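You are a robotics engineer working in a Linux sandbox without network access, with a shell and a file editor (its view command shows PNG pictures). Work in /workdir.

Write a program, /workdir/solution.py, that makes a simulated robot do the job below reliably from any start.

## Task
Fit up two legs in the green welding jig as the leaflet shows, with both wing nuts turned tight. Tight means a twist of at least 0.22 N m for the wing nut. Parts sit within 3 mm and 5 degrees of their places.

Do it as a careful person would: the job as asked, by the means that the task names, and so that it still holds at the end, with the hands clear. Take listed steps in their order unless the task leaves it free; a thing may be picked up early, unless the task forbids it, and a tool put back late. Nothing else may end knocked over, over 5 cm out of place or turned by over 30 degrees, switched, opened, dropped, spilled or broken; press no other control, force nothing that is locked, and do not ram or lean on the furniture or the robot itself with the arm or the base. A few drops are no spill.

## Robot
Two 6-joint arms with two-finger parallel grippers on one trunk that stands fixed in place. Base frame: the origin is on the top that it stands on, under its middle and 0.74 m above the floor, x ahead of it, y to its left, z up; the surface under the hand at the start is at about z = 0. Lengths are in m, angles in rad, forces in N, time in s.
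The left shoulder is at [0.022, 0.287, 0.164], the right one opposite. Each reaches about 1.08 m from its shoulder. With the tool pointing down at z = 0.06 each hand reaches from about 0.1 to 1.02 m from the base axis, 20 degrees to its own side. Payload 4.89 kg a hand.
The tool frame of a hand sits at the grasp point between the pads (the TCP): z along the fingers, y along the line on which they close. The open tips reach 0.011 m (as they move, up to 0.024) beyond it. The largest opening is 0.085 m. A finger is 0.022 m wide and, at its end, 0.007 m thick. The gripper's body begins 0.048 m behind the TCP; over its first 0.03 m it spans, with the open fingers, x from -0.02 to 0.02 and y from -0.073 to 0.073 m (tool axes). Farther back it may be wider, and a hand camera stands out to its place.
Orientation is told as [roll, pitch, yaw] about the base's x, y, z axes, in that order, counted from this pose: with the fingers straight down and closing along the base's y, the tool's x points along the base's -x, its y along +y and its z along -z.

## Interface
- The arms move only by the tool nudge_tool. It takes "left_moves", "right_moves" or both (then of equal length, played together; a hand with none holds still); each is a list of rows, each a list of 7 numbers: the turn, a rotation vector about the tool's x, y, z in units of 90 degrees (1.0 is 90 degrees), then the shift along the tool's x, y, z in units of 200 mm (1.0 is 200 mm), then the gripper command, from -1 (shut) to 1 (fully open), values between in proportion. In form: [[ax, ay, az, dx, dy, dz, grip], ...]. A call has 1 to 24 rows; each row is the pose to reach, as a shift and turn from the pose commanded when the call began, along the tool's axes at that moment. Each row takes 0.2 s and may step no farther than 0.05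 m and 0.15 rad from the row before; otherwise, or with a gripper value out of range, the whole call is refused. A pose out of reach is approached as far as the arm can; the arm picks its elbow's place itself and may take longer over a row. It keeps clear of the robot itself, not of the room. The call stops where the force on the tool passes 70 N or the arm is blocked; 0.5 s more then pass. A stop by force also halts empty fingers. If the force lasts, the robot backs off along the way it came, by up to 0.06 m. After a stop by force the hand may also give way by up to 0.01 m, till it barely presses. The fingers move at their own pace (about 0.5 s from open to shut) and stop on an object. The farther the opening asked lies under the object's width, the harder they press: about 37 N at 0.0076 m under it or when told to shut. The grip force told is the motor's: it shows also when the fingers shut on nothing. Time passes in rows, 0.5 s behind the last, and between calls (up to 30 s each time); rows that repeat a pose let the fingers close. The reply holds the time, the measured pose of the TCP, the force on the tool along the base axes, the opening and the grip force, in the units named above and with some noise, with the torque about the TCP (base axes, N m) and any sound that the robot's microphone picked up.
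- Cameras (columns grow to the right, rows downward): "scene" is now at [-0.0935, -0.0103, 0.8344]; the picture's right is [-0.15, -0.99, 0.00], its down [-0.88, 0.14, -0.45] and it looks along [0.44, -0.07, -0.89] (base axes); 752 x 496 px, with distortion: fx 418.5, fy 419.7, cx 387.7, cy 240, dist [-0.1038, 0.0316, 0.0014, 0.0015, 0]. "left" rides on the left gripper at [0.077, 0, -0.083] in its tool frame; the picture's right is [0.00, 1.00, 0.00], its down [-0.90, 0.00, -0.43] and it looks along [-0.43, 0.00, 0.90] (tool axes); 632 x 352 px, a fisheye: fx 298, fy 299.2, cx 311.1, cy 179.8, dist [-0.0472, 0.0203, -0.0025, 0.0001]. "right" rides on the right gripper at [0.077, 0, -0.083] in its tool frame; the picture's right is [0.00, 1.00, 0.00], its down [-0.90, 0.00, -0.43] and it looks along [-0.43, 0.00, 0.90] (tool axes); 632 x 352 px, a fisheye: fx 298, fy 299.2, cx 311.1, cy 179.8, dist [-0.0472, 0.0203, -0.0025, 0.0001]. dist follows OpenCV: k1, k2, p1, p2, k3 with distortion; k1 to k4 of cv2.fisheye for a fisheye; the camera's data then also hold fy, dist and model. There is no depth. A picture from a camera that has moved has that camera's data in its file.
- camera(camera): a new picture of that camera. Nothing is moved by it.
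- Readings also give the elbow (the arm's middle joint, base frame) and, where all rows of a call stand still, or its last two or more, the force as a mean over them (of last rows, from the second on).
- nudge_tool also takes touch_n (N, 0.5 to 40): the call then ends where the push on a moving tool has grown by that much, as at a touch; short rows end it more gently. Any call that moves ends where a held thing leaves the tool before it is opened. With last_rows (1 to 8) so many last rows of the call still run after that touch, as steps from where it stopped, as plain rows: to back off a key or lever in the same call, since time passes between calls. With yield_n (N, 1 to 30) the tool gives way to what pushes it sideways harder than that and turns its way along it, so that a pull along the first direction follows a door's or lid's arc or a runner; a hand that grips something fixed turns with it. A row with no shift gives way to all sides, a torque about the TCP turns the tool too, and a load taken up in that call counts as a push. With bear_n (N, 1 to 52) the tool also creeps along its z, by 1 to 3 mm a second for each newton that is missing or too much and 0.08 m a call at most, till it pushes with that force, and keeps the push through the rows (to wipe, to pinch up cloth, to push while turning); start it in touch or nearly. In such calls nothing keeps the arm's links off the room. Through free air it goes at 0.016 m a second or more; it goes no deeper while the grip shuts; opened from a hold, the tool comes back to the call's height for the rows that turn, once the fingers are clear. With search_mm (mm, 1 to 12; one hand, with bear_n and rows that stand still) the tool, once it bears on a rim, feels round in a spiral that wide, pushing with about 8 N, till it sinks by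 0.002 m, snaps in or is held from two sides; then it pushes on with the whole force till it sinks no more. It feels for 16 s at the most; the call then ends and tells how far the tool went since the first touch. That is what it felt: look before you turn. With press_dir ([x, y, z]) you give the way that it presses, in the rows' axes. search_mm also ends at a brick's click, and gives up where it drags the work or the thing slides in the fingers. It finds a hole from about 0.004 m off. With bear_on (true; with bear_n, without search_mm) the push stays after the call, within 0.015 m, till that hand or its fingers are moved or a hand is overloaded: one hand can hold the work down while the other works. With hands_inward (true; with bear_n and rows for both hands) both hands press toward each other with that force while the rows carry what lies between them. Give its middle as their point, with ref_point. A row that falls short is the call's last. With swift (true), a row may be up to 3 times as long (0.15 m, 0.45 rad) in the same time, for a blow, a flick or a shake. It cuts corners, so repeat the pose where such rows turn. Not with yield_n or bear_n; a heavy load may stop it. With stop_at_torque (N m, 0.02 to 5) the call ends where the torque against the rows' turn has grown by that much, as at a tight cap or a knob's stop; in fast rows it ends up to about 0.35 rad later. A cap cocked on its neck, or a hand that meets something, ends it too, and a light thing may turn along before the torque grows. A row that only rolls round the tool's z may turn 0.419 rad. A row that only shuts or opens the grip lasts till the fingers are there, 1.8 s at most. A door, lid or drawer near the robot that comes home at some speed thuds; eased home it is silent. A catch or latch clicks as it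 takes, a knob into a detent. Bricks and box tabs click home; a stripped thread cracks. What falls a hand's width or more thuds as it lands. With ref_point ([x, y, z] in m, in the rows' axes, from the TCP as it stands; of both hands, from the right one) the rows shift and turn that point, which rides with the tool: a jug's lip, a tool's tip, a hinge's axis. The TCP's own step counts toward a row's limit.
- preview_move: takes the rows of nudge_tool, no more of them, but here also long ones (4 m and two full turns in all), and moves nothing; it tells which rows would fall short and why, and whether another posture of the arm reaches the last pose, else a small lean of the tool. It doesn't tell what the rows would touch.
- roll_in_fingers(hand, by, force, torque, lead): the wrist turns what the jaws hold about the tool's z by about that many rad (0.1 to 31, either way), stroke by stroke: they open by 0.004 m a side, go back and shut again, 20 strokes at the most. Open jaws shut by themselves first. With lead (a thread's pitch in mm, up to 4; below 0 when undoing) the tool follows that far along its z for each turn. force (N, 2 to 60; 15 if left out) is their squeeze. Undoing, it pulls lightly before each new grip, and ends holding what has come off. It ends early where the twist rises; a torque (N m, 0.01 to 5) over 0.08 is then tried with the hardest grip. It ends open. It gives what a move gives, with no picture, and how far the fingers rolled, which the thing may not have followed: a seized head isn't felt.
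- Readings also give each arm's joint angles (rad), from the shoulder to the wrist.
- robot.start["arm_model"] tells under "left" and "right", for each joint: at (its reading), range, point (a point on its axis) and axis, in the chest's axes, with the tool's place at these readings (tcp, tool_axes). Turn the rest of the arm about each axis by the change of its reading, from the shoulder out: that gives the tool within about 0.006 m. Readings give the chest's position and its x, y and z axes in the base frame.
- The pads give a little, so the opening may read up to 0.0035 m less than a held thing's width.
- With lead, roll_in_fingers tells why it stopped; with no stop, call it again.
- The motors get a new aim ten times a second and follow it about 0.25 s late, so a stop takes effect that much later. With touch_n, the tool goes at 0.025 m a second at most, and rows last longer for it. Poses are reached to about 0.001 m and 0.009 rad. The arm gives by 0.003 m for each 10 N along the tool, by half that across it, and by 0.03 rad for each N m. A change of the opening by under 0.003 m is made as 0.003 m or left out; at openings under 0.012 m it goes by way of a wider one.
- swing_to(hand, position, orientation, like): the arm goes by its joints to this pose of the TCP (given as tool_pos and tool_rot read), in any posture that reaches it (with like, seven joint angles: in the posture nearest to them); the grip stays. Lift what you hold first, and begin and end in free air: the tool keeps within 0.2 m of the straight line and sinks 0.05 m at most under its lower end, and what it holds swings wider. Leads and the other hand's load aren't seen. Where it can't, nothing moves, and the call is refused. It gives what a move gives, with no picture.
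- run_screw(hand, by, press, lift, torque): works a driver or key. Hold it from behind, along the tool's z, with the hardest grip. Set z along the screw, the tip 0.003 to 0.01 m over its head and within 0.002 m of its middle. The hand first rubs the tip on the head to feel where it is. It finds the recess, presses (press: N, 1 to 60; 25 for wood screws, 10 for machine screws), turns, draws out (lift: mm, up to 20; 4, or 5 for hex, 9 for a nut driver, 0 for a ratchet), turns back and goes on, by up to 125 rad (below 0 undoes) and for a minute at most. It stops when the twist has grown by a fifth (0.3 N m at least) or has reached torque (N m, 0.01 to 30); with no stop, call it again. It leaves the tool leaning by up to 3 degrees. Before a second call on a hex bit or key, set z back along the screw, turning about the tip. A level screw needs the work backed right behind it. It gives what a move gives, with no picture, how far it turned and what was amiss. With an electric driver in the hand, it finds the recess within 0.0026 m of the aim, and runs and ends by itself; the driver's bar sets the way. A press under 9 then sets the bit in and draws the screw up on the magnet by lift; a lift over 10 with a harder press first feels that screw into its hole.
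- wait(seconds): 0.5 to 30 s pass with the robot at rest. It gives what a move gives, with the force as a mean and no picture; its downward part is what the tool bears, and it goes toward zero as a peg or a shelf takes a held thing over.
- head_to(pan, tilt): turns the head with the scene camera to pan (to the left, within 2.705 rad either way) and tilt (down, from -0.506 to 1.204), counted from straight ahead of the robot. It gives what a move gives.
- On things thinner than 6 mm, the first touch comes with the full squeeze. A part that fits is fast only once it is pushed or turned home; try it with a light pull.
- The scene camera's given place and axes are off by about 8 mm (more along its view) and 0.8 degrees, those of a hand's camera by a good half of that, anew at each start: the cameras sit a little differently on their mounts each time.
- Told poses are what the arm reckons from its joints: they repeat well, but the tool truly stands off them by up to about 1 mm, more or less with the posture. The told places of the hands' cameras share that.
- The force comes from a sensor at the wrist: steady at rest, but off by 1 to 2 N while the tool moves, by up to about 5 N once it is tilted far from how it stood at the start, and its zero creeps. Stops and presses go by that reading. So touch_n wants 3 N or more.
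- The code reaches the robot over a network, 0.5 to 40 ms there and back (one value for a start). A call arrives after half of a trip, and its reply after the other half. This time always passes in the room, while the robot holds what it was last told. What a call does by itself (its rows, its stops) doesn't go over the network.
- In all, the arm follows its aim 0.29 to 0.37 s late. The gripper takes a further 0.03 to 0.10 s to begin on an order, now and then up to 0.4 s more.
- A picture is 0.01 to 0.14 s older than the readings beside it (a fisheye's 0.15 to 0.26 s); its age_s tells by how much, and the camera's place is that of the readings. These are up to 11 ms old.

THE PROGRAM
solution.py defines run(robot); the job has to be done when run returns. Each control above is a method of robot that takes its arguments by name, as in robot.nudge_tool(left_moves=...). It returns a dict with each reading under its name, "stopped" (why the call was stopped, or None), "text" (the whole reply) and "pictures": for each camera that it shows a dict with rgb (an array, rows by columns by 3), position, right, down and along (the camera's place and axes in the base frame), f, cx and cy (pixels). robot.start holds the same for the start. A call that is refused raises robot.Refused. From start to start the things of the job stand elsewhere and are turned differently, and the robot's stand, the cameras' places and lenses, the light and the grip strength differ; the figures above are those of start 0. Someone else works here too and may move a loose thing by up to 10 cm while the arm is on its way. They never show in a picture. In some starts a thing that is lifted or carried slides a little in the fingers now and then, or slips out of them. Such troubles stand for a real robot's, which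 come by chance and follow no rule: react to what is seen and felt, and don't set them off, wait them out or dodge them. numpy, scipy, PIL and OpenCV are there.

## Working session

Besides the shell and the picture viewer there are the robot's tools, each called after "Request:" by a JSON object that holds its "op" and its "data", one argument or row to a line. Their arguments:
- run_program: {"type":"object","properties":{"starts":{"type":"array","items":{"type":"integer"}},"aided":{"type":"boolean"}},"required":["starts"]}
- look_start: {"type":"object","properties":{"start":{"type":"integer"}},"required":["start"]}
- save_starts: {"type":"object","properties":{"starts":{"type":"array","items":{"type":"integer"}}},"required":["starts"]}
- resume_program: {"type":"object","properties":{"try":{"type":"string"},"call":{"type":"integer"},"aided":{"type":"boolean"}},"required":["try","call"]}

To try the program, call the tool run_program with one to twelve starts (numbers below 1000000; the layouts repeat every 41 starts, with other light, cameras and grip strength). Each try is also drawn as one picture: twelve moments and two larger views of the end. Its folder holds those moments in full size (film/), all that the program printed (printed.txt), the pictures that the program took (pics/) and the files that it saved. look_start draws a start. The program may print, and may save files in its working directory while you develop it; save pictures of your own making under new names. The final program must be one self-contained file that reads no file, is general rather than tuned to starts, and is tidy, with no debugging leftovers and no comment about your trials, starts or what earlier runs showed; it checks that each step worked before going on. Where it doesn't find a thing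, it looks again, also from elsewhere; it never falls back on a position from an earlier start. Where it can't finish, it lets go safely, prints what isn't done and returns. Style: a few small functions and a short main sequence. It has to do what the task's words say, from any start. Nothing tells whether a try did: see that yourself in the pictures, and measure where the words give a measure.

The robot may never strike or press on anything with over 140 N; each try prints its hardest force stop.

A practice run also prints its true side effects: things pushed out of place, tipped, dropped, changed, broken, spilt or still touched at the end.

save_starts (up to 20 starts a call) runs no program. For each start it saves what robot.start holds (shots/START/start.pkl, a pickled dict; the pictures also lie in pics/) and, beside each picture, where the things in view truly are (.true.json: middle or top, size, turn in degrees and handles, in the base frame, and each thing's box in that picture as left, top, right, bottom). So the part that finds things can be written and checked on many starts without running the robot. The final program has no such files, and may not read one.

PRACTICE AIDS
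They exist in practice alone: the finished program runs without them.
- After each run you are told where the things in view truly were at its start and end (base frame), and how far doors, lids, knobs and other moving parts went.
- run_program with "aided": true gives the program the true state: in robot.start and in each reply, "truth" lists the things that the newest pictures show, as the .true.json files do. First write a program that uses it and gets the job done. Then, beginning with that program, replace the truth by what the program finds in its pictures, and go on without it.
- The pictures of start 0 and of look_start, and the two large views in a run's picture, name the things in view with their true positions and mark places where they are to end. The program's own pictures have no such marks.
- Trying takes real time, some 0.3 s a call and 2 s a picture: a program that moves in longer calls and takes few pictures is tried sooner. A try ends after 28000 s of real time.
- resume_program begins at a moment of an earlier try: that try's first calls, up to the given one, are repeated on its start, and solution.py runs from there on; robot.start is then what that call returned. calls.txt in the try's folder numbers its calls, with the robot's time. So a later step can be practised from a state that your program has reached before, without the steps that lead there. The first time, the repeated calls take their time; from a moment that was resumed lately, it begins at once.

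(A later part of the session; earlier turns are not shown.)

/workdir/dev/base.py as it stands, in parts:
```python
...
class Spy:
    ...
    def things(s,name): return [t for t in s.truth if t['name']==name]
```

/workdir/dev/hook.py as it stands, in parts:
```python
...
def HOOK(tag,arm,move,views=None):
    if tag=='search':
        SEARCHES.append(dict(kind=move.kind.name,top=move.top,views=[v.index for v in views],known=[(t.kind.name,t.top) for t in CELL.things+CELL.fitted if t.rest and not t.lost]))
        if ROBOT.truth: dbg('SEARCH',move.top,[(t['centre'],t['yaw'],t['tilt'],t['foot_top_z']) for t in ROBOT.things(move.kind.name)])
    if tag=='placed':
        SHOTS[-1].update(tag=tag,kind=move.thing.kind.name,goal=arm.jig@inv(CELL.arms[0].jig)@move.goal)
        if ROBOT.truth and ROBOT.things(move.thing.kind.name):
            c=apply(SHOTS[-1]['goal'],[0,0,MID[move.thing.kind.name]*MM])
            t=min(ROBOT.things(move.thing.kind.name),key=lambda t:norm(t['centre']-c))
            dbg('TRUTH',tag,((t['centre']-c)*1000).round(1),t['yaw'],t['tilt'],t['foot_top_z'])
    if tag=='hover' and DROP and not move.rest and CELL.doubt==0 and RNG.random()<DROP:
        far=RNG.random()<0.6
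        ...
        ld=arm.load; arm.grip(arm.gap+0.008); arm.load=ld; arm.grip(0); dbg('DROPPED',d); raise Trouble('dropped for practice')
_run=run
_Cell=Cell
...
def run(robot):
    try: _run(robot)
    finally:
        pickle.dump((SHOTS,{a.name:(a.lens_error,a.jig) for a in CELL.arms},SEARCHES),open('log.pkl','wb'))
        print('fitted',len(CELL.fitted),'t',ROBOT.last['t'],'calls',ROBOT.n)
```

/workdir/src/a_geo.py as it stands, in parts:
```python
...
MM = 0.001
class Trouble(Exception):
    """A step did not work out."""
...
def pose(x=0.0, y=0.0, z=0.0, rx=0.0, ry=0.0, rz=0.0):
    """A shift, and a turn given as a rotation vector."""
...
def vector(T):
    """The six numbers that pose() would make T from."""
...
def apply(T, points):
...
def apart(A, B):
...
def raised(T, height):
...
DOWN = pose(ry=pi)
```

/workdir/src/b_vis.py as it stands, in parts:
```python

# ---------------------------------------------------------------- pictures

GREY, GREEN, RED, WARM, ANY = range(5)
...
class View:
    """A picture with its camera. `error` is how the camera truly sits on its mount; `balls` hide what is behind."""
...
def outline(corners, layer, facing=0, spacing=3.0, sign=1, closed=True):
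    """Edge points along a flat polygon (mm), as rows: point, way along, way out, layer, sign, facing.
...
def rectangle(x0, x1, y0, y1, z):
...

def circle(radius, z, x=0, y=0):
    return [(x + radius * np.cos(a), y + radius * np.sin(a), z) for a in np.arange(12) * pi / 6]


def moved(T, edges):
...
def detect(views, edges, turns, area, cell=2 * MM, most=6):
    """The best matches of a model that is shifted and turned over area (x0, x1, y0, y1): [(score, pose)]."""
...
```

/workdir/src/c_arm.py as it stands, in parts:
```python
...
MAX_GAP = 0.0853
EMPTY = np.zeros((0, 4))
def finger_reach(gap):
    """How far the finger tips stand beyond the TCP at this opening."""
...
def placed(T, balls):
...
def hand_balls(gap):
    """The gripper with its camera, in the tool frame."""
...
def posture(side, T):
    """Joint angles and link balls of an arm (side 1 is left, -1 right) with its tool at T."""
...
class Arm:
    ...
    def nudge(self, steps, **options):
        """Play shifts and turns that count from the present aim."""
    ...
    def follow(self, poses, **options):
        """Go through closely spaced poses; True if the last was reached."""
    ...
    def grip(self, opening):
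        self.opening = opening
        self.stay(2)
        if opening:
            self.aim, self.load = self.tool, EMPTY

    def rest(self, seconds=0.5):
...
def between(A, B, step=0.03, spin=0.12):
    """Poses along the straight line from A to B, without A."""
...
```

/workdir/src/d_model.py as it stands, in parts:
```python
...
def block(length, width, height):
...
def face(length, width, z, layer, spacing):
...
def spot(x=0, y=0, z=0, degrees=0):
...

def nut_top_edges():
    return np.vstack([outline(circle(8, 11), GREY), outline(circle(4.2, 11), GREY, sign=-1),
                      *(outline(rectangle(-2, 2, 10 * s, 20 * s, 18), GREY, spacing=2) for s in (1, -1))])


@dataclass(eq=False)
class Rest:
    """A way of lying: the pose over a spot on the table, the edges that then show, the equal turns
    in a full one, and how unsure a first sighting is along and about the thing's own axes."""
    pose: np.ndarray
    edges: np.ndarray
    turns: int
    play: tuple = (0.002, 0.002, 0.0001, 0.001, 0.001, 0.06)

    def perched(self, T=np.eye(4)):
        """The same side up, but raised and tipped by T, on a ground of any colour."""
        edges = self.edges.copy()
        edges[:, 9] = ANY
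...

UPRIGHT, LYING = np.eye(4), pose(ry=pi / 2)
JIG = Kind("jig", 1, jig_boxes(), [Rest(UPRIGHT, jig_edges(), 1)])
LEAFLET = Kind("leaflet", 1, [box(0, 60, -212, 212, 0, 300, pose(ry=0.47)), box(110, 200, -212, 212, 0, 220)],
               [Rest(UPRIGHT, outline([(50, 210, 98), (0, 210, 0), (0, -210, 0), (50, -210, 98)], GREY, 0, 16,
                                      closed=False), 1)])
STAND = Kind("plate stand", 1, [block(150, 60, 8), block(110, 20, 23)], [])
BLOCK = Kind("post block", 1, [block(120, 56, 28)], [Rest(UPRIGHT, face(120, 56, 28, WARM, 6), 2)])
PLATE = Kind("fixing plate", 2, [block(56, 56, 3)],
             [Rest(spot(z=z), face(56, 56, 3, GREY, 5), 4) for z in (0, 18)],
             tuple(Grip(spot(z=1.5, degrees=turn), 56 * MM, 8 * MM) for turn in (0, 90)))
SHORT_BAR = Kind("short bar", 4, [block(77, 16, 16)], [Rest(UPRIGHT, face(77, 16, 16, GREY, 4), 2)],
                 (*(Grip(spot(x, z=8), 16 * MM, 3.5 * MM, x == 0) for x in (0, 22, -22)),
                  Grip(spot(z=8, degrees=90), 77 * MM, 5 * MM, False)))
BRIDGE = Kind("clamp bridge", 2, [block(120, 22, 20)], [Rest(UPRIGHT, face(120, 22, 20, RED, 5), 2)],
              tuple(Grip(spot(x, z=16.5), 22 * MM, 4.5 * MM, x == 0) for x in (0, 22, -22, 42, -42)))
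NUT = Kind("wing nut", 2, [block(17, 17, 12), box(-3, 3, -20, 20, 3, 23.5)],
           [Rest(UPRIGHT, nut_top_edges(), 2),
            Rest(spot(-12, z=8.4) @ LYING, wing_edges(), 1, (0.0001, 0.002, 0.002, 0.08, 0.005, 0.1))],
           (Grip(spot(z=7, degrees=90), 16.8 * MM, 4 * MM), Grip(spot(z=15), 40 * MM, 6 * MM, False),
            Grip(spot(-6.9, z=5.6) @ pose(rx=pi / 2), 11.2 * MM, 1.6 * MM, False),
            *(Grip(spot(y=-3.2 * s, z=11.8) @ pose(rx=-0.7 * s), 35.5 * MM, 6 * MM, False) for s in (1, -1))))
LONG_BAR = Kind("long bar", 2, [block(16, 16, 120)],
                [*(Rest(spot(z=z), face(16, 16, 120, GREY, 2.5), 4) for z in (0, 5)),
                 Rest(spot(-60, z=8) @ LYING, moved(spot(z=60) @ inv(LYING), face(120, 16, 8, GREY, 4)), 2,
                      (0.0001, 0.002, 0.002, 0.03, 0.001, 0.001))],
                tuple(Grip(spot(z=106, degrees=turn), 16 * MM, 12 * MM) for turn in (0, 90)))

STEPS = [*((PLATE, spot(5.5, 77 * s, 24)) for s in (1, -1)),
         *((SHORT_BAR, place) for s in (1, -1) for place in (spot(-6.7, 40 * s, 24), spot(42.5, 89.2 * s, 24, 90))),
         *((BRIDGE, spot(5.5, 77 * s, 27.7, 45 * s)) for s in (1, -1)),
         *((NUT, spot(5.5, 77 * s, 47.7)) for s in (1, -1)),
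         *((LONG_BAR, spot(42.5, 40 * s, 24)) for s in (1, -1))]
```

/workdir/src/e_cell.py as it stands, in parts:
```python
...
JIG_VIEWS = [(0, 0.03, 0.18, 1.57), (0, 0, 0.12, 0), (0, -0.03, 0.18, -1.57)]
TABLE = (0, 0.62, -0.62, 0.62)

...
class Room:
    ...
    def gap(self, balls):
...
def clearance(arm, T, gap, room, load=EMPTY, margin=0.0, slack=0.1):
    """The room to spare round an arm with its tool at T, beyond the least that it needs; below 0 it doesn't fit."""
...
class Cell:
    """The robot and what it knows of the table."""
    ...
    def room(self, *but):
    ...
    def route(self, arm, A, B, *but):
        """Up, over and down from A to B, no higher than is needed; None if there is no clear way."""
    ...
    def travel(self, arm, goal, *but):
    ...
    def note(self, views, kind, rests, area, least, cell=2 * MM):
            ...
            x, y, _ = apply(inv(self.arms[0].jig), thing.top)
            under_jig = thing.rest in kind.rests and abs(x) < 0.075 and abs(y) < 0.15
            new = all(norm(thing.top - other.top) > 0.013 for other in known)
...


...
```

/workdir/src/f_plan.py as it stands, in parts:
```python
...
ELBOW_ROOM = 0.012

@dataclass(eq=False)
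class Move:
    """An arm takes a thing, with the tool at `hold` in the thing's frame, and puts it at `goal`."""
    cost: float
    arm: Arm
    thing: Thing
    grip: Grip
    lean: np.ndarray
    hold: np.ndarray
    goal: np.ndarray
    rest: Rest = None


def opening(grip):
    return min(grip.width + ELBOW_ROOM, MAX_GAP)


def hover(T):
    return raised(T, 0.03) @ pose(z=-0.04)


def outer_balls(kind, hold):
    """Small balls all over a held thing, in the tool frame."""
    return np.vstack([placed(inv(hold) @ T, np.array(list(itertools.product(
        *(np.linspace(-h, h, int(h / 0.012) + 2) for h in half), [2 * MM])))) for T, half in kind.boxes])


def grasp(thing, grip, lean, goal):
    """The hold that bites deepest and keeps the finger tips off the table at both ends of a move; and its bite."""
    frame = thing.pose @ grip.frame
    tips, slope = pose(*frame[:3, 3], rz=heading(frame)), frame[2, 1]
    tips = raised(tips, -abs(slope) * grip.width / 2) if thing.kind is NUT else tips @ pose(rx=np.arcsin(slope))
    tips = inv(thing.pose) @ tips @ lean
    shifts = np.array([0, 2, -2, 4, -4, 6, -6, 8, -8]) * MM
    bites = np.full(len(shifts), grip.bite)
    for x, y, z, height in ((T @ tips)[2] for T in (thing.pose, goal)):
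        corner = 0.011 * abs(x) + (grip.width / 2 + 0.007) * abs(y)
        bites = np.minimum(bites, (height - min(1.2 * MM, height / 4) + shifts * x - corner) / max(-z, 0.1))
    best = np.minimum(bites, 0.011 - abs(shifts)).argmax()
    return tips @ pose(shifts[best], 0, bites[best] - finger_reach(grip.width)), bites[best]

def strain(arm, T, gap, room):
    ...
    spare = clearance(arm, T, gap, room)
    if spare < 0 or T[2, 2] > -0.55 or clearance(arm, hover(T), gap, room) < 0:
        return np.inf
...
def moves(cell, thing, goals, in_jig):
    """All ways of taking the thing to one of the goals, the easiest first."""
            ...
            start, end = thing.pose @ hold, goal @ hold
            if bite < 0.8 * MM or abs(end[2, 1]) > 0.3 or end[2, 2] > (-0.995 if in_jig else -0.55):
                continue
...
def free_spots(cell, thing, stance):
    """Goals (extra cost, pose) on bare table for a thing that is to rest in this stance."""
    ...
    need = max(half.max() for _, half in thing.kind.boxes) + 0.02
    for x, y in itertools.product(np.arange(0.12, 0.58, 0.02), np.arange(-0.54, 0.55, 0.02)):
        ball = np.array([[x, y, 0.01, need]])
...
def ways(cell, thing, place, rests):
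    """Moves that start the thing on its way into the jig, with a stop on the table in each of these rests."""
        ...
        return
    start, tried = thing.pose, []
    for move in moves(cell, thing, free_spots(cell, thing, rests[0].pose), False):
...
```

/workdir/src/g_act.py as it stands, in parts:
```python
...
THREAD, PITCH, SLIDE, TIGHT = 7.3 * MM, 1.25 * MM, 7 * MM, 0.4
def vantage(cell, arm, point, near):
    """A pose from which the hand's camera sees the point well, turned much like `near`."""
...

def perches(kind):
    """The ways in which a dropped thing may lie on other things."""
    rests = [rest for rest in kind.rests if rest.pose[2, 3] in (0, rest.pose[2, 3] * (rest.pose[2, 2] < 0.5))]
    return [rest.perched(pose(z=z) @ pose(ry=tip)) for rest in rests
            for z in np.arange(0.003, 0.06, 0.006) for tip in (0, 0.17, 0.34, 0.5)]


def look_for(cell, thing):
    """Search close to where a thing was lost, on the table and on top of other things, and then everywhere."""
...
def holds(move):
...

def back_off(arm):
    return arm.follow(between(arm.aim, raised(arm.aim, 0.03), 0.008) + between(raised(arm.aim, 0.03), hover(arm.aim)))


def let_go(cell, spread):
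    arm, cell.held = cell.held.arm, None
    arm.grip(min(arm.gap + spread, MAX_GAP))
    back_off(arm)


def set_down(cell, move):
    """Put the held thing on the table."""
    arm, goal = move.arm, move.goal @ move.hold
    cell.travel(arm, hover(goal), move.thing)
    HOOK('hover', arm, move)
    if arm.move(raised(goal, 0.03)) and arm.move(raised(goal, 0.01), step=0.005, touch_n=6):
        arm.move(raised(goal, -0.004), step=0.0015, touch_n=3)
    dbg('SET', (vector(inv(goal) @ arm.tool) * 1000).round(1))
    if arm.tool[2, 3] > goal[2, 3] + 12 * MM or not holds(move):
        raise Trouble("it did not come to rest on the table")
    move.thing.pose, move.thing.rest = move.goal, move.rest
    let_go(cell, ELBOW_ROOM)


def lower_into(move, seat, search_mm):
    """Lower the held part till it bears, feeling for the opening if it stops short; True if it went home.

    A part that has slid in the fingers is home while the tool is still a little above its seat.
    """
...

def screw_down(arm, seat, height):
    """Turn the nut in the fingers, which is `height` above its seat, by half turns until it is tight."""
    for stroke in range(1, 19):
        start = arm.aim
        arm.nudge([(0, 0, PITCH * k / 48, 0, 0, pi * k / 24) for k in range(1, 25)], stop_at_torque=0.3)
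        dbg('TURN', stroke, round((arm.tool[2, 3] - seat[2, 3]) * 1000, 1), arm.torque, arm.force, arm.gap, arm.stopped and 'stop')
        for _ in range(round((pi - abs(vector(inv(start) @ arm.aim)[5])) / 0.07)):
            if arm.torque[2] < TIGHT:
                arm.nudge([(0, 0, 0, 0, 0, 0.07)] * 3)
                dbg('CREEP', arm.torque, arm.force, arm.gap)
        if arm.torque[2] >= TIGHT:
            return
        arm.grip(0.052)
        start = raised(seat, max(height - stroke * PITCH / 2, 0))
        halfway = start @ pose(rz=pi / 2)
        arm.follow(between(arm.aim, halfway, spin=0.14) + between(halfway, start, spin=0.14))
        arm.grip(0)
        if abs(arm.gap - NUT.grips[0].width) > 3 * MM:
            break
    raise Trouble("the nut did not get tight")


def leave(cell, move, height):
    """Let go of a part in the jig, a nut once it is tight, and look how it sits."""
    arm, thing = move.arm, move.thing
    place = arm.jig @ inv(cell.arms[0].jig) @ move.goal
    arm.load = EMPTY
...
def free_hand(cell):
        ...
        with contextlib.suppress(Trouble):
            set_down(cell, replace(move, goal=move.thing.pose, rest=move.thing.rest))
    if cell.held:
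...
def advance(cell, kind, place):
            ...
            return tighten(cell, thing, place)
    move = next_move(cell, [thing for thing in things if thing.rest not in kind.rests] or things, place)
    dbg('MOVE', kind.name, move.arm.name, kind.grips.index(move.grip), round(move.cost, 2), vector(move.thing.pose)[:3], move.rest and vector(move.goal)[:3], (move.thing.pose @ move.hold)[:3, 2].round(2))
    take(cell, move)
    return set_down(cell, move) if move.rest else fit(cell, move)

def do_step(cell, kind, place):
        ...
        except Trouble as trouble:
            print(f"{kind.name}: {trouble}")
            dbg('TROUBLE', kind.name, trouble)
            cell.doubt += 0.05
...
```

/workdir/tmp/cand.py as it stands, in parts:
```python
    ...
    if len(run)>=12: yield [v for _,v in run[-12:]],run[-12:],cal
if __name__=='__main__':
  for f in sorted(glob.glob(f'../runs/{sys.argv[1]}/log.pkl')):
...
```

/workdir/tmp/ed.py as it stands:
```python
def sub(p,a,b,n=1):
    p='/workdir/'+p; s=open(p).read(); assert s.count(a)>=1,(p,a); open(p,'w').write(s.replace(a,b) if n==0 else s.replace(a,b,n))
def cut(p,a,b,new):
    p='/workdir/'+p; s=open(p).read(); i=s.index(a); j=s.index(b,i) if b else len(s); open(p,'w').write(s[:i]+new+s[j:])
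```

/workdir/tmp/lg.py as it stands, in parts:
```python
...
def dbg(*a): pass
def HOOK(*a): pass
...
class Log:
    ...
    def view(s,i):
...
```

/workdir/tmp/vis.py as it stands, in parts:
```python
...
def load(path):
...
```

```bash
cd /workdir/tmp && cat > e.py <<'EOF'
from ed import *
sub('src/b_vis.py','''def circle(radius, z, x=0, y=0):
    return [(x + radius * np.cos(a), y + radius * np.sin(a), z) for a in np.arange(12) * pi / 6]''','''def circle(radius, z, count):
    return [(radius * np.cos(a), radius * np.sin(a), z) for a in np.arange(count) * 2 * pi / count]''')
sub('src/c_arm.py','''        if opening:
            self.aim, self.load = self.tool, EMPTY
''','')
p='src/d_model.py'
cut(p,'def nut_top_edges','@dataclass','''def nut_top_edges():
    hub = outline(circle(8.2, 11, 20), GREY)
    return np.vstack([hub[abs(hub[:, 0]) > 2.5 * MM], outline(circle(4.5, 11, 10), GREY, sign=-1),
                      *(outline(rectangle(-1.9, 1.9, 12 * s, 19 * s, 22), GREY, spacing=2) for s in (1, -1))])


def bridge_side_edges():
    half = [(60, 20), (60, 12), (28.5, 12), (28.5, 7), (24, 0), (16, 0), (16, 12)]
    return outline([(s * x, 11, z) for s in (1, -1) for x, z in half[::s]], RED, spacing=4)


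def bridge_feet_edges():
    return np.vstack([outline(rectangle(x0 * s, x1 * s, -11, 11, z), RED, spacing=5)
                      for x0, x1, z in ((16, 24, 0), (29, 60, 12)) for s in (1, -1)])


''')
cut(p,'@dataclass(eq=False)\nclass Rest','UPRIGHT, LYING =','''@dataclass(eq=False)
class Rest:
    """A way of lying: the pose over a spot on the table, the edges that then show, the equal turns in a full one,
    how unsure a sighting is along and about the thing's own axes, and the lean from which it can tip into it."""
    pose: np.ndarray
    edges: np.ndarray
    turns: int
    play: tuple = (0.002, 0.002, 0.0001, 0.001, 0.001, 0.06)
    lean: np.ndarray = None

    def perched(self, T=np.eye(4)):
        """The same side up, but raised and tipped by T, on a ground of any colour."""
        edges = self.edges.copy()
        edges[edges[:, 9] == GREY, 9] = ANY
        return Rest(T @ self.pose, edges, 1, (0.002, 0.002, 0.002, 0.05, 0.05, 0.05))


@dataclass(eq=False)
class Grip:
    """The point to pinch with y along the closing line, the width there, and how far the tips go beyond it;
    whether it serves in the jig, how steep the closing line may end, and faces that the tips must stay above."""
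    frame: np.ndarray
    width: float
    bite: float
    places: bool = True
    slope: float = 0.3
    floors: tuple = ()


@dataclass(eq=False)
class Kind:
    """A thing's frame is at the middle of its underside as it stands in the jig. That is its first rest,
    and from each further side up it can be turned to the one before."""
    name: str
    count: int
    boxes: list
    rests: list
    grips: tuple = ()


@dataclass(eq=False)
class Thing:
    kind: Kind
    rest: Rest
    pose: np.ndarray
    lost: bool = False
    tight: bool = False

    @property
    def top(self):
        return apply(self.pose, self.rest.edges[:, :3].mean(0))

    @property
    def perched(self):
        return self.rest not in self.kind.rests

    @property
    def way_up(self):
        """The rests on the table from the one with this side up to the upright one."""
        rests = self.kind.rests
        return rests[np.argmax([rest.pose[2, :3] @ self.pose[2, :3] for rest in rests])::-1]


''')
cut(p,'BRIDGE = Kind','NUT = Kind','''BRIDGE = Kind("clamp bridge", 2, [block(120, 22, 20)],
              [Rest(UPRIGHT, face(120, 22, 20, RED, 5), 2, lean=spot(y=-11) @ pose(rx=0.54) @ spot(y=11)),
               Rest(spot(y=10, z=11) @ pose(rx=pi / 2), bridge_side_edges(), 1,
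                    (0.002, 0.0001, 0.002, 0.001, 0.06, 0.001)),
               Rest(spot(z=20) @ pose(rx=pi), bridge_feet_edges(), 2)],
              (*(Grip(spot(x, z=16.5), 22 * MM, 4.5 * MM, x == 0) for x in (0, 22, -22, 42, -42)),
               *(Grip(spot(x, 9, 16) @ pose(rx=pi / 2), 8 * MM, 2.5 * MM, False, 0.9) for x in (0, 45, -45)),
               Grip(spot(z=7, degrees=90), 57 * MM, 4 * MM, False, floors=(spot(z=12) @ DOWN,))))
''')
cut(p,'LONG_BAR = Kind','STEPS =','''LONG_BAR = Kind("long bar", 2, [block(16, 16, 120)],
                [Rest(UPRIGHT, face(16, 16, 120, GREY, 2.5), 4),
                 Rest(spot(-60, z=8) @ LYING, moved(spot(z=60) @ inv(LYING), face(120, 16, 8, GREY, 4)), 2,
                      (0.0001, 0.002, 0.002, 0.03, 0.001, 0.001)),
                 Rest(spot(z=5), face(16, 16, 120, GREY, 2.5), 4)],
                (*(Grip(spot(z=106, degrees=turn), 16 * MM, 12 * MM) for turn in (0, 90)),
                 *(Grip(spot(z=z), 16 * MM, 4 * MM, False) for z in (60, 14))))

''')
p='src/f_plan.py'
sub(p,'''    """An arm takes a thing, with the tool at `hold` in the thing's frame, and puts it at `goal`."""''','''    """An arm takes a thing, with the tool at `hold` in the thing's frame, and lets it go at `goal`.
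    The `result` is how it then lies on the table; there is none for a move into the jig."""''')
sub(p,'    rest: Rest = None\n','    result: Thing = None\n')
sub(p,'for T in (thing.pose, goal)):','for T in (thing.pose, goal, *grip.floors)):')
sub(p,'if spare < 0 or T[2, 2] > -0.55 or','if spare < 0 or T[2, 2] > -0.505 or')
sub(p,'abs(end[2, 1]) > 0.3 or end[2, 2] > (-0.995 if in_jig else -0.55)','abs(end[2, 1]) > grip.slope or end[2, 2] > (-0.995 if in_jig else -0.505)')
sub(p,'np.arange(-0.54, 0.55, 0.02)','np.arange(-0.48, 0.49, 0.02)')
cut(p,'    start, tried = thing.pose, []',None,'''    start, tried, rest = thing.pose, [], rests[0]
    lean = UPRIGHT if rest is thing.way_up[0] or rest.lean is None else rest.lean
    for move in moves(cell, thing, free_spots(cell, thing, rest.pose @ lean), False):
        if not any(move.goal is goal for goal in tried):
            tried.append(move.goal)
            result = Thing(thing.kind, rest, move.goal @ inv(lean))
            thing.pose = result.pose
            onward = next(ways(cell, thing, place, rests[1:]), None)
            thing.pose = start
            if onward:
                yield replace(move, cost=move.cost + onward.cost, result=result)


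def next_move(cell, things, place):
    """The easiest next move for one of the things. One that lies badly is first put down elsewhere as it is."""
    found = []
    for skip in (1, 0):
        for thing in things:
            if not (skip and thing.perched):
                found += itertools.islice(ways(cell, thing, place, thing.way_up[skip:]), 4)
        if any(move.cost < 0.6 * len(move.thing.way_up) + 0.4 for move in found):
            break
    for move in sorted(found, key=lambda move: move.cost + cell.doubt * cell.dice.random()):
        if cell.route(move.arm, move.arm.park, hover(move.thing.pose @ move.hold)):
            return move
    raise Trouble("no way to take it was found")
''')
sub('src/e_cell.py','TABLE = (0, 0.62, -0.62, 0.62)','TABLE = (0, 0.62, -0.68, 0.68)')
sub('src/e_cell.py','under_jig = thing.rest in kind.rests and','under_jig = not thing.perched and')
p='src/g_act.py'
cut(p,'def perches','def look_for','''def perches(kind):
    """The ways in which a dropped thing may lie on other things."""
    sides = {tuple(rest.pose[2, :3].round()): rest for rest in kind.rests[::-1]}.values()
    return [rest.perched(pose(z=z) @ pose(ry=tip)) for rest in sides
            for z in np.arange(0.003, 0.06, 0.006) for tip in (0, 0.17, 0.34, 0.5)]


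''')
cut(p,'def back_off','def lower_into','''def back_off(arm):
    """Lift what is held straight up, or draw empty fingers out along their length."""
    clear = raised(arm.aim, 0.03) if len(arm.load) else arm.aim @ pose(z=-0.04)
    return arm.follow(between(arm.aim, clear, 0.008) + between(clear, hover(arm.aim)))


def let_go(cell, spread):
    arm, cell.held = cell.held.arm, None
    arm.load = EMPTY
    arm.grip(min(arm.gap + spread, MAX_GAP))
    back_off(arm)


def set_down(cell, move):
    """Put the held thing on the table."""
    arm, goal = move.arm, move.goal @ move.hold
    cell.travel(arm, hover(goal), move.thing)
    HOOK('hover', arm, move)
    if arm.move(raised(goal, 0.03)) and arm.move(raised(goal, 0.01), step=0.005, touch_n=6):
        arm.move(raised(goal, -0.015), step=0.0015, touch_n=3)
    dbg('SET', (vector(inv(goal) @ arm.tool) * 1000).round(1))
    if arm.tool[2, 3] > goal[2, 3] + 0.02 or not holds(move):
        raise Trouble("it did not come to rest on the table")
    move.thing.pose, move.thing.rest = move.result.pose, move.result.rest
    let_go(cell, ELBOW_ROOM)


''')
cut(p,'def screw_down','def leave','''def screw_down(arm, seat, height):
    """Turn the nut in the fingers, which is `height` above its seat, by half turns until it is tight."""
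    for stroke in range(1, 19):
        start = arm.tool
        arm.nudge([(0, 0, PITCH * k / 48, 0, 0, pi * k / 24) for k in range(1, 25)], stop_at_torque=0.3)
        dbg('TURN', stroke, round((arm.tool[2, 3] - seat[2, 3]) * 1000, 1), arm.torque, arm.force, arm.gap, arm.stopped and 'stop')
        if not arm.stopped:
            seat = pose(*(start + arm.tool)[:2, 3] / 2 - seat[:2, 3]) @ seat
        for _ in range(round((pi - abs(vector(inv(start) @ arm.aim)[5])) / 0.07)):
            if arm.torque[2] < TIGHT:
                arm.nudge([(0, 0, 0, 0, 0, 0.07)] * 3)
                dbg('CREEP', arm.torque, arm.force, arm.gap)
        if arm.torque[2] >= TIGHT:
            return
        arm.grip(0.052)
        start = raised(seat, max(height - stroke * PITCH / 2, 0))
        halfway = start @ pose(rz=pi / 2)
        if not arm.follow(between(arm.aim, halfway, spin=0.14) + between(halfway, start, spin=0.14)):
            break
        arm.grip(0)
        if abs(arm.gap - NUT.grips[0].width) > 3 * MM:
            break
    raise Trouble("the nut did not get tight")


''')
sub(p,'replace(move, goal=move.thing.pose, rest=move.thing.rest)','replace(move, goal=move.thing.pose, result=move.thing)')
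sub(p,'[thing for thing in things if thing.rest not in kind.rests] or things','[thing for thing in things if thing.perched] or things')
sub(p,'move.rest and vector','move.result and vector')
sub(p,'if move.rest else fit','if move.result else fit')
sub('dev/hook.py','not move.rest and','not move.result and')
sub('dev/hook.py','_run=run','''_free=free_hand
def free_hand(cell):
    _free(cell)
    if cell.doubt>0.28: raise SystemError
_run=run''')
sub('dev/hook.py','    try: _run(robot)\n','    try: _run(robot)\n    except SystemError: print("gave up")\n')
sub(p,'            print(f"{kind.name}: {trouble}")\n','')
EOF
python3 e.py && cd .. && ./build.sh dev/base.py dev/hook.py && cd tmp && cat > plan.py <<'EOF'
from lg import *
import time,json
K={k.name:k for k in(PLATE,SHORT_BAR,BRIDGE,NUT,LONG_BAR,BLOCK,STAND,LEAFLET)}
def world(s,sign=1):
    d=pickle.load(open(f'../shots/{s}/start.pkl','rb'))
    class R: start=d
    c=Cell(R)
    m=detect([View(d['pictures']['scene'])],JIG.rests[0].edges[::2],np.radians([0]),(.2,.5,-.2,.2),4*MM)[0][1]
    J=pose(round((m[0,3]+.012)/.05)*.05-.012,round(m[1,3]/.05)*.05)
    for a in c.arms: a.jig=J
    c.things=[Thing(JIG,None,J)]
    seen={}
    for cam in ['scene','left','right']:
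        for t in json.load(open(f'../shots/{s}/pics/000_{cam}.true.json'))['things']: seen[(t['name'],tuple(t['centre']))]=t
    for t in seen.values():
        k=K[t['name']]; a=np.radians(t['yaw']); r=k.rests[{PLATE:1,NUT:1,LONG_BAR:2}.get(k,0)] if k.rests else None
        if k in(SHORT_BAR,LEAFLET): a+=pi/2
        if k is NUT: a+=pi/2*sign
        T=pose(*t['centre'][:2],rz=a)
        if k is LEAFLET: T=T@pose(-.095)
        c.things.append(Thing(k,r,T@(r.pose if r else np.eye(4))))
    return c
def play(c,kind,place,th):
    txt=''
    for k in range(6):
        try: m=next_move(c,th,c.arms[0].jig@place); done=not m.result
        except Trouble: return txt+'FAIL'+str([t.pose[:2,3].round(2) for t in th])
        if not done or m.cost>1: txt+=f"<{m.arm.name[0]}g{kind.grips.index(m.grip)} {np.degrees(np.arccos(min(1,-(m.thing.pose@m.hold)[2,2]))):.0f} c{m.cost:.1f}>"
        else: txt+=m.arm.name[0]
        a=m.arm; a.opening=opening(m.grip); a.aim=a.park; up=hover(m.thing.pose@m.hold)
        try: vantage(c,a,m.thing.top,up)
        except Trouble: txt+='NOVANT'
        a.load=outer_balls(kind,m.hold); a.opening=0
        end=hover(m.goal@m.hold) if m.result else raised(m.goal@m.hold,.067-m.goal[2,3])
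        if not c.route(a,up,end,m.thing): txt+='NOROUTE'
        a.load=EMPTY; th=[m.thing]
        if done: m.thing.pose=m.goal; c.things.remove(m.thing); c.fitted.append(m.thing); return txt
        m.thing.pose,m.thing.rest=m.result.pose,m.result.rest
    return txt+'LOOP'
if __name__=='__main__':
  drop=sys.argv[1]=='d'; rng=np.random.default_rng(1)
  for s in map(int,sys.argv[2:]):
    c=world(s); o=[]; t0=time.time()
    for kind,place in STEPS:
        th=[t for t in c.things if t.kind is kind]
        if not th: o.append('-'); continue
        if drop and kind in(BRIDGE,LONG_BAR,PLATE):
            t=th[0]; t.rest=kind.rests[len(th) if kind is BRIDGE else kind is LONG_BAR]; th=[t]
            while True:
                t.pose=pose(rng.uniform(.15,.55),rng.uniform(-.45,.45),rz=rng.uniform(0,7))@t.rest.pose
                if c.room(t).gap(placed(t.pose,outer_balls(kind,np.eye(4))))>0: break
        o.append(play(c,kind,place,th))
    print(s,*o,round(time.time()-t0),flush=True)
EOF
(timeout 550 python3 plan.py d 0 1 2 3 > p1.txt 2>&1 &  timeout 550 python3 plan.py d 4 5 6 7 > p2.txt 2>&1; wait); cat p1.txt p2.txt
```

```text
1146 solution.py
0 l FAIL[array([ 0.53, -0.17])] l l <lg0 30 c0.7>l <lg1 35 c0.9>l FAIL[array([0.16, 0.23])] FAIL[array([0.28, 0.26])] <rg1 0 c1.5><rg1 55 c1.2>r <rg2 15 c2.5><rg1 55 c1.1>r <rg0 35 c1.2>r <lg2 15 c1.4><lg0 45 c0.9>l 105
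1 FAIL[array([0.21, 0.29])] r <lg0 15 c0.5>l <lg3 0 c0.7>l <lg2 35 c1.1>l - FAIL[array([0.49, 0.34])] FAIL[array([ 0.26, -0.44])] <rg1 45 c1.4>r <rg3 15 c1.5><rg1 55 c0.9>r <rg2 35 c1.5>r <lg2 45 c1.3>l 102
2 l r <lg0 15 c0.5>l <lg0 15 c0.5>l <lg0 15 c0.6>l <lg1 30 c0.9>l FAIL[array([ 0.22, -0.11])] FAIL[array([ 0.15, -0.21])] <rg1 55 c1.2>r <rg1 15 c1.4><rg1 55 c1.0>r <lg0 0 c1.2><lg0 45 c0.9>l <rg2 35 c1.3>r 102
3 FAIL[array([ 0.18, -0.22])] r l l l <lg3 35 c1.1>l FAIL[array([0.32, 0.15])] FAIL[array([0.38, 0.31])] <lg1 35 c1.4>l <rg1 0 c1.2><rg1 55 c0.9>r <rg0 35 c0.9>r <lg0 15 c1.3><lg0 45 c1.0>l 144
4 l r l <lg0 15 c0.4>l <lg1 15 c0.6>l <lg0 30 c0.7>l FAIL[array([0.53, 0.2 ])] FAIL[array([0.17, 0.03])] <rg2 15 c1.6><rg1 55 c1.0>r - <lg0 35 c1.1>l <lg0 45 c0.9>l 121
5 l l r <lg0 15 c0.4>l <rg0 15 c0.5>r <lg3 15 c0.8>l FAIL[array([0.24, 0.13])] FAIL[array([0.16, 0.16])] <rg1 30 c1.6><rg1 55 c0.9>r <rg2 30 c1.7><rg1 55 c0.9>r <lg0 45 c0.9>l <lg2 15 c1.4><lg0 45 c0.9>l 153
6 r r r <lg0 15 c0.6>l <lg1 30 c0.9>l <lg1 45 c1.3>l FAIL[array([ 0.43, -0.29])] FAIL[array([ 0.15, -0.21])] <rg1 0 c1.2><rg1 55 c1.0>r <rg1 0 c1.4><rg1 55 c0.9>r <lg0 0 c1.4><lg0 45 c1.0>l <rg2 45 c1.2>r 161
```

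```bash
cd /workdir/tmp && cat > t.py <<'EOF'
from plan import *
c=world(2); th=[t for t in c.things if t.kind is BRIDGE]; t=th[0]
t.rest=BRIDGE.rests[1]; t.pose=pose(.42,.45)@t.rest.pose; room=c.room(t)
r=BRIDGE.rests[0]; g=BRIDGE.grips[5]
for flip in(0,pi):
  lean=DOWN@pose(rz=flip)
  for k in range(8):
    goal=pose(.42,.45,rz=k*pi/4)@r.lean
    hold,bite=grasp(t,g,lean,goal); end=goal@hold; a=c.arms[0]
    hb=placed(end,hand_balls(opening(g)))
    print(round(bite,4),end[2,:3].round(3),round(clearance(a,end,opening(g),room),4),round(clearance(a,t.pose@hold,opening(g),room),4),posture(1,end)[0].round(1),(hb[:,2]-hb[:,3]).argmin(),hb[(hb[:,2]-hb[:,3]).argmin()])
  break
for s,xy in((0,(.53,-.17)),(1,(.21,.29)),(3,(.18,-.22))):
    c=world(s); print([(t.kind.name,round(apart(t.pose,pose(*xy)),2)) for t in c.things if apart(t.pose,pose(*xy))<.16])
EOF
python3 t.py
```

```text
0.0025 [-0.     0.858 -0.514] 0.0035 0.0069 [-0.9  0.3  2.2  1.6  1.   1.9] 32 [0.42   0.5176 0.0238 0.018 ]
0.0025 [-0.     0.858 -0.514] -1 0.0069 [-1.3  0.1  2.7  2.1  0.7  2.4] 32 [0.3722 0.4978 0.0238 0.018 ]
0.0025 [-0.     0.858 -0.514] -1 0.0069 [-1.5 -2.7  3.   0.4  0.5 -3. ] 32 [0.3524 0.45   0.0238 0.018 ]
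0.0025 [-0.     0.858 -0.514] -1 0.0069 [-0.   0.9  2.8  4.6  2.2 -1.1] 32 [0.3722 0.4022 0.0238 0.018 ]
0.0025 [-0.     0.858 -0.514] -0.0174 0.0069 [0.2 0.4 2.4 2.6 2.6 0.3] 32 [0.42   0.3824 0.0238 0.018 ]
0.0025 [-0.     0.858 -0.514] -0.0484 0.0069 [-0.   0.5  2.   1.6  2.2  1.1] 32 [0.4678 0.4022 0.0238 0.018 ]
0.0025 [-0.     0.858 -0.514] 0.0035 0.0069 [-0.3  0.6  1.8  1.3  1.8  1.4] 32 [0.4876 0.45   0.0238 0.018 ]
0.0025 [-0.     0.858 -0.514] 0.0035 0.0069 [-0.6  0.5  1.9  1.4  1.4  1.7] 32 [0.4678 0.4978 0.0238 0.018 ]
[('wing nut', np.float64(0.15))]
[('short bar', np.float64(0.11)), ('short bar', np.float64(0.08))]
[('long bar', np.float64(0.15)), ('clamp bridge', np.float64(0.08)), ('post block', np.float64(0.16))]
```

```bash
cd /workdir/tmp && cat > t.py <<'EOF'
from plan import *
c=world(2); th=[t for t in c.things if t.kind is BRIDGE]; t=th[0]
t.rest=BRIDGE.rests[1]; t.pose=pose(.42,.45)@t.rest.pose; room=c.room(t)
r=BRIDGE.rests[0]
print([BRIDGE.rests.index(x) for x in t.way_up])
sp=free_spots(c,t,r.pose@r.lean); print(len(sp),[g[:2,3].round(2) for _,g in sp[::8]])
ms=moves(c,t,sp,False); print(len(ms),[(round(m.cost,2),BRIDGE.grips.index(m.grip)) for m in ms[:5]])
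place=c.arms[0].jig@STEPS[6][1]
w=next(ways(c,t,place,[r]),None); print(w and w.cost)
print(c.route(w.arm,w.arm.park,hover(t.pose@w.hold)) is not None)
print(play(c,BRIDGE,STEPS[6][1],[t]))
EOF
python3 t.py
```

```text
[1, 0]
48 [array([0.56, 0.48]), array([ 0.56, -0.38]), array([ 0.56, -0.48]), array([0.52, 0.38]), array([ 0.56, -0.22]), array([ 0.32, -0.48])]
252 [(np.float64(1.9), 8), (np.float64(1.9), 8), (np.float64(1.91), 8), (np.float64(1.91), 8), (np.float64(1.91), 8)]
2.0520504047306374
True
<lg8 35 c2.1>l
```

```bash
cd /workdir/tmp && cat > t.py <<'EOF'
from plan import *
c=world(2); th=[t for t in c.things if t.kind is BRIDGE]; t=th[0]
for k in(1,2):
    t.rest=BRIDGE.rests[k]; t.pose=pose(.42,.45)@t.rest.pose; room=c.room(t)
    r=BRIDGE.rests[k-1]; G=r.pose@(r.lean if k==1 else np.eye(4))
    print([BRIDGE.rests.index(x) for x in t.way_up], t.pose[2].round(3))
    ms=moves(c,t,free_spots(c,t,G),False); seen=set()
    for m in ms:
        key=(BRIDGE.grips.index(m.grip),round((t.pose@m.hold)[2,2],2),round((m.goal@m.hold)[2,2],2))
        if key not in seen: seen.add(key); print(key,round(m.cost,2),grasp(t,m.grip,m.lean,m.goal)[1])
    for tilt in(35,45,55,-35,-45,-55):
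        h,b=grasp(t,BRIDGE.grips[8],pose(ry=np.radians(tilt))@DOWN,G); print(tilt,round(b,4),(G@h)[2,2].round(2),apply(h,[0,0,finger_reach(.057)]))
EOF
python3 t.py
```

```text
[1, 0] [0.    1.    0.    0.011]
(8, np.float64(-0.82), np.float64(-0.91)) 1.9 0.0029713645668195056
(6, np.float64(-1.0), np.float64(-0.51)) 1.97 0.0025
(8, np.float64(-0.87), np.float64(-0.87)) 1.99 0.001407828684321329
(5, np.float64(-1.0), np.float64(-0.51)) 2.15 0.0025
(8, np.float64(-0.71), np.float64(-0.97)) 2.26 0.004
35 -0.0091 0.07 [0.     0.0074 0.0018]
45 -0.0056 0.24 [0.    0.004 0.003]
55 -0.0031 0.41 [0.     0.0018 0.0045]
-35 0.003 -0.91 [ 0.      0.0022 -0.0013]
-45 0.004 -0.97 [ 0.      0.0028 -0.0015]
-55 0.004 -1.0 [0.     0.0026 0.0003]
[2, 1, 0] [ 0.    0.   -1.    0.02]
35 0.0025 0.57 [0.     0.008  0.0045]
45 0.0024 0.71 [0.     0.0073 0.003 ]
55 0.0023 0.82 [0.     0.0065 0.0018]
-35 -0.0017 -0.57 [-0.     -0.0007  0.0045]
-45 -0.0016 -0.71 [-0.     -0.0017  0.003 ]
-55 -0.0005 -0.82 [-0.     -0.003   0.0018]
```

```bash
cd /workdir/tmp && cat > e.py <<'EOF'
from ed import *
sub('src/f_plan.py','''        bites = np.minimum(bites, (height - min(1.2 * MM, height / 4) + shifts * x - corner) / max(-z, 0.1))''','''        bites = np.minimum(bites, (height - min(1.2 * MM, height / 5) + shifts * x - corner) / -z if z < -0.1 else -1)''')
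sub('src/d_model.py','Grip(spot(z=7, degrees=90), 57 * MM','Grip(spot(y=7, z=7, degrees=90), 57 * MM')
EOF
python3 e.py; python3 t.py; sed -i 's/t=th\[0\]; t.rest=kind.rests\[len(th) if kind is BRIDGE else kind is LONG_BAR\]/t=th[0]; t.rest=kind.rests[len(th) if kind is BRIDGE else int(kind is LONG_BAR)]/' plan.py; (timeout 550 python3 plan.py d 0 1 2 > p1.txt 2>&1 &  timeout 550 python3 plan.py d 4 5 6 > p2.txt 2>&1; wait); cat p1.txt p2.txt
```

```text
[1, 0] [0.    1.    0.    0.011]
(6, np.float64(-1.0), np.float64(-0.51)) 1.97 0.0025
(5, np.float64(-1.0), np.float64(-0.51)) 2.15 0.0025
35 -1.0 0.07 [ 0.      0.8262 -0.5666]
45 -1.0 0.24 [ 0.      0.7141 -0.7001]
55 -1.0 0.41 [ 0.      0.5806 -0.8122]
-35 -1.0 -0.91 [0.     0.8262 0.5806]
-45 -1.0 -0.97 [-0.      0.7141  0.7141]
-55 -1.0 -1.0 [-0.      0.5806  0.8262]
[2, 1, 0] [ 0.    0.   -1.    0.02]
35 -1.0 0.57 [-0.     -0.5666 -0.8122]
45 -1.0 0.71 [-0.     -0.7001 -0.7001]
55 -1.0 0.82 [-0.     -0.8122 -0.5666]
-35 0.0022 -0.57 [-0.     -0.0008  0.0042]
-45 0.0027 -0.71 [-0.     -0.0005  0.0032]
-55 0.0027 -0.82 [-0.      0.0002  0.002 ]
0 l FAIL[array([ 0.53, -0.17])] l l <lg0 30 c0.7>l <lg1 35 c0.9>l <lg3 30 c4.4><lg8 55 c3.5><lg5 0 c1.9>l <lg5 0 c2.0>l <rg1 0 c1.5><rg1 55 c1.2>r <rg2 15 c2.5><rg1 55 c1.1>r <rg0 35 c1.1>r <rg0 35 c1.0>r 76
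1 <lg0 0 c1.4> FAIL[array([0.21, 0.29])] <lg0 15 c0.5>l <lg3 0 c0.7>l <lg2 35 c1.1>l - <lg8 55 c3.7><lg5 0 c2.0>l <rg8 15 c2.9><rg5 0 c1.9>r <rg1 55 c1.2>r <rg3 15 c1.4><rg1 55 c0.9>r <rg2 35 c1.5>r <lg2 45 c1.3>l 71
2 l r <lg0 15 c0.5>l <lg0 15 c0.5>l <lg0 15 c0.6>l <lg1 30 c0.9>l <rg1 0 c4.6><rg8 55 c4.0><rg5 0 c2.2>r <rg7 15 c2.9><rg5 0 c1.9>r <rg1 55 c1.1>r <rg1 15 c1.2><rg1 55 c0.9>r <lg0 0 c1.2><lg0 45 c0.9>l <rg2 35 c1.2>r 112
4 l r l <lg0 15 c0.4>l <lg1 15 c0.6>l <lg0 30 c0.7>l <lg8 55 c3.8><lg5 0 c2.1>l <rg6 0 c2.1>r <rg1 55 c1.0>r - <lg2 15 c1.6><lg0 45 c0.9>l <lg0 35 c1.1>l 76
5 FAIL[array([0.21, 0.29])] l r <lg0 15 c0.4>l <rg0 15 c0.5>r <lg3 15 c0.8>l <rg4 45 c5.3><rg8 55 c3.5><rg5 0 c1.9>r <lg5 0 c2.1>l <rg1 30 c1.6><rg1 55 c0.9>r <rg2 30 c1.7><rg1 55 c0.9>r <lg0 35 c1.0>l <lg0 35 c1.0>l 98
6 l FAIL[array([0.25, 0.24])] r <lg0 15 c0.6>l <lg1 30 c0.9>l <lg1 45 c1.3>l <rg8 55 c3.8><rg5 0 c2.2>r <rg5 0 c2.1>r <rg1 0 c1.2><rg1 55 c1.0>r <rg1 0 c1.4><rg1 55 c0.9>r <rg0 0 c1.1><rg0 45 c1.0>r <rg3 15 c1.4><rg0 45 c0.8>r 127
```

```bash
cd /workdir/tmp && cat > e.py <<'EOF'
from ed import *
sub('src/f_plan.py','np.array([0, 2, -2, 4, -4, 6, -6, 8, -8]) * MM','np.outer(range(0, 11, 2), (MM, -MM)).ravel()')
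EOF
python3 e.py; cd ..; ./build.sh dev/base.py dev/hook.py
```

```text
1146 solution.py
```

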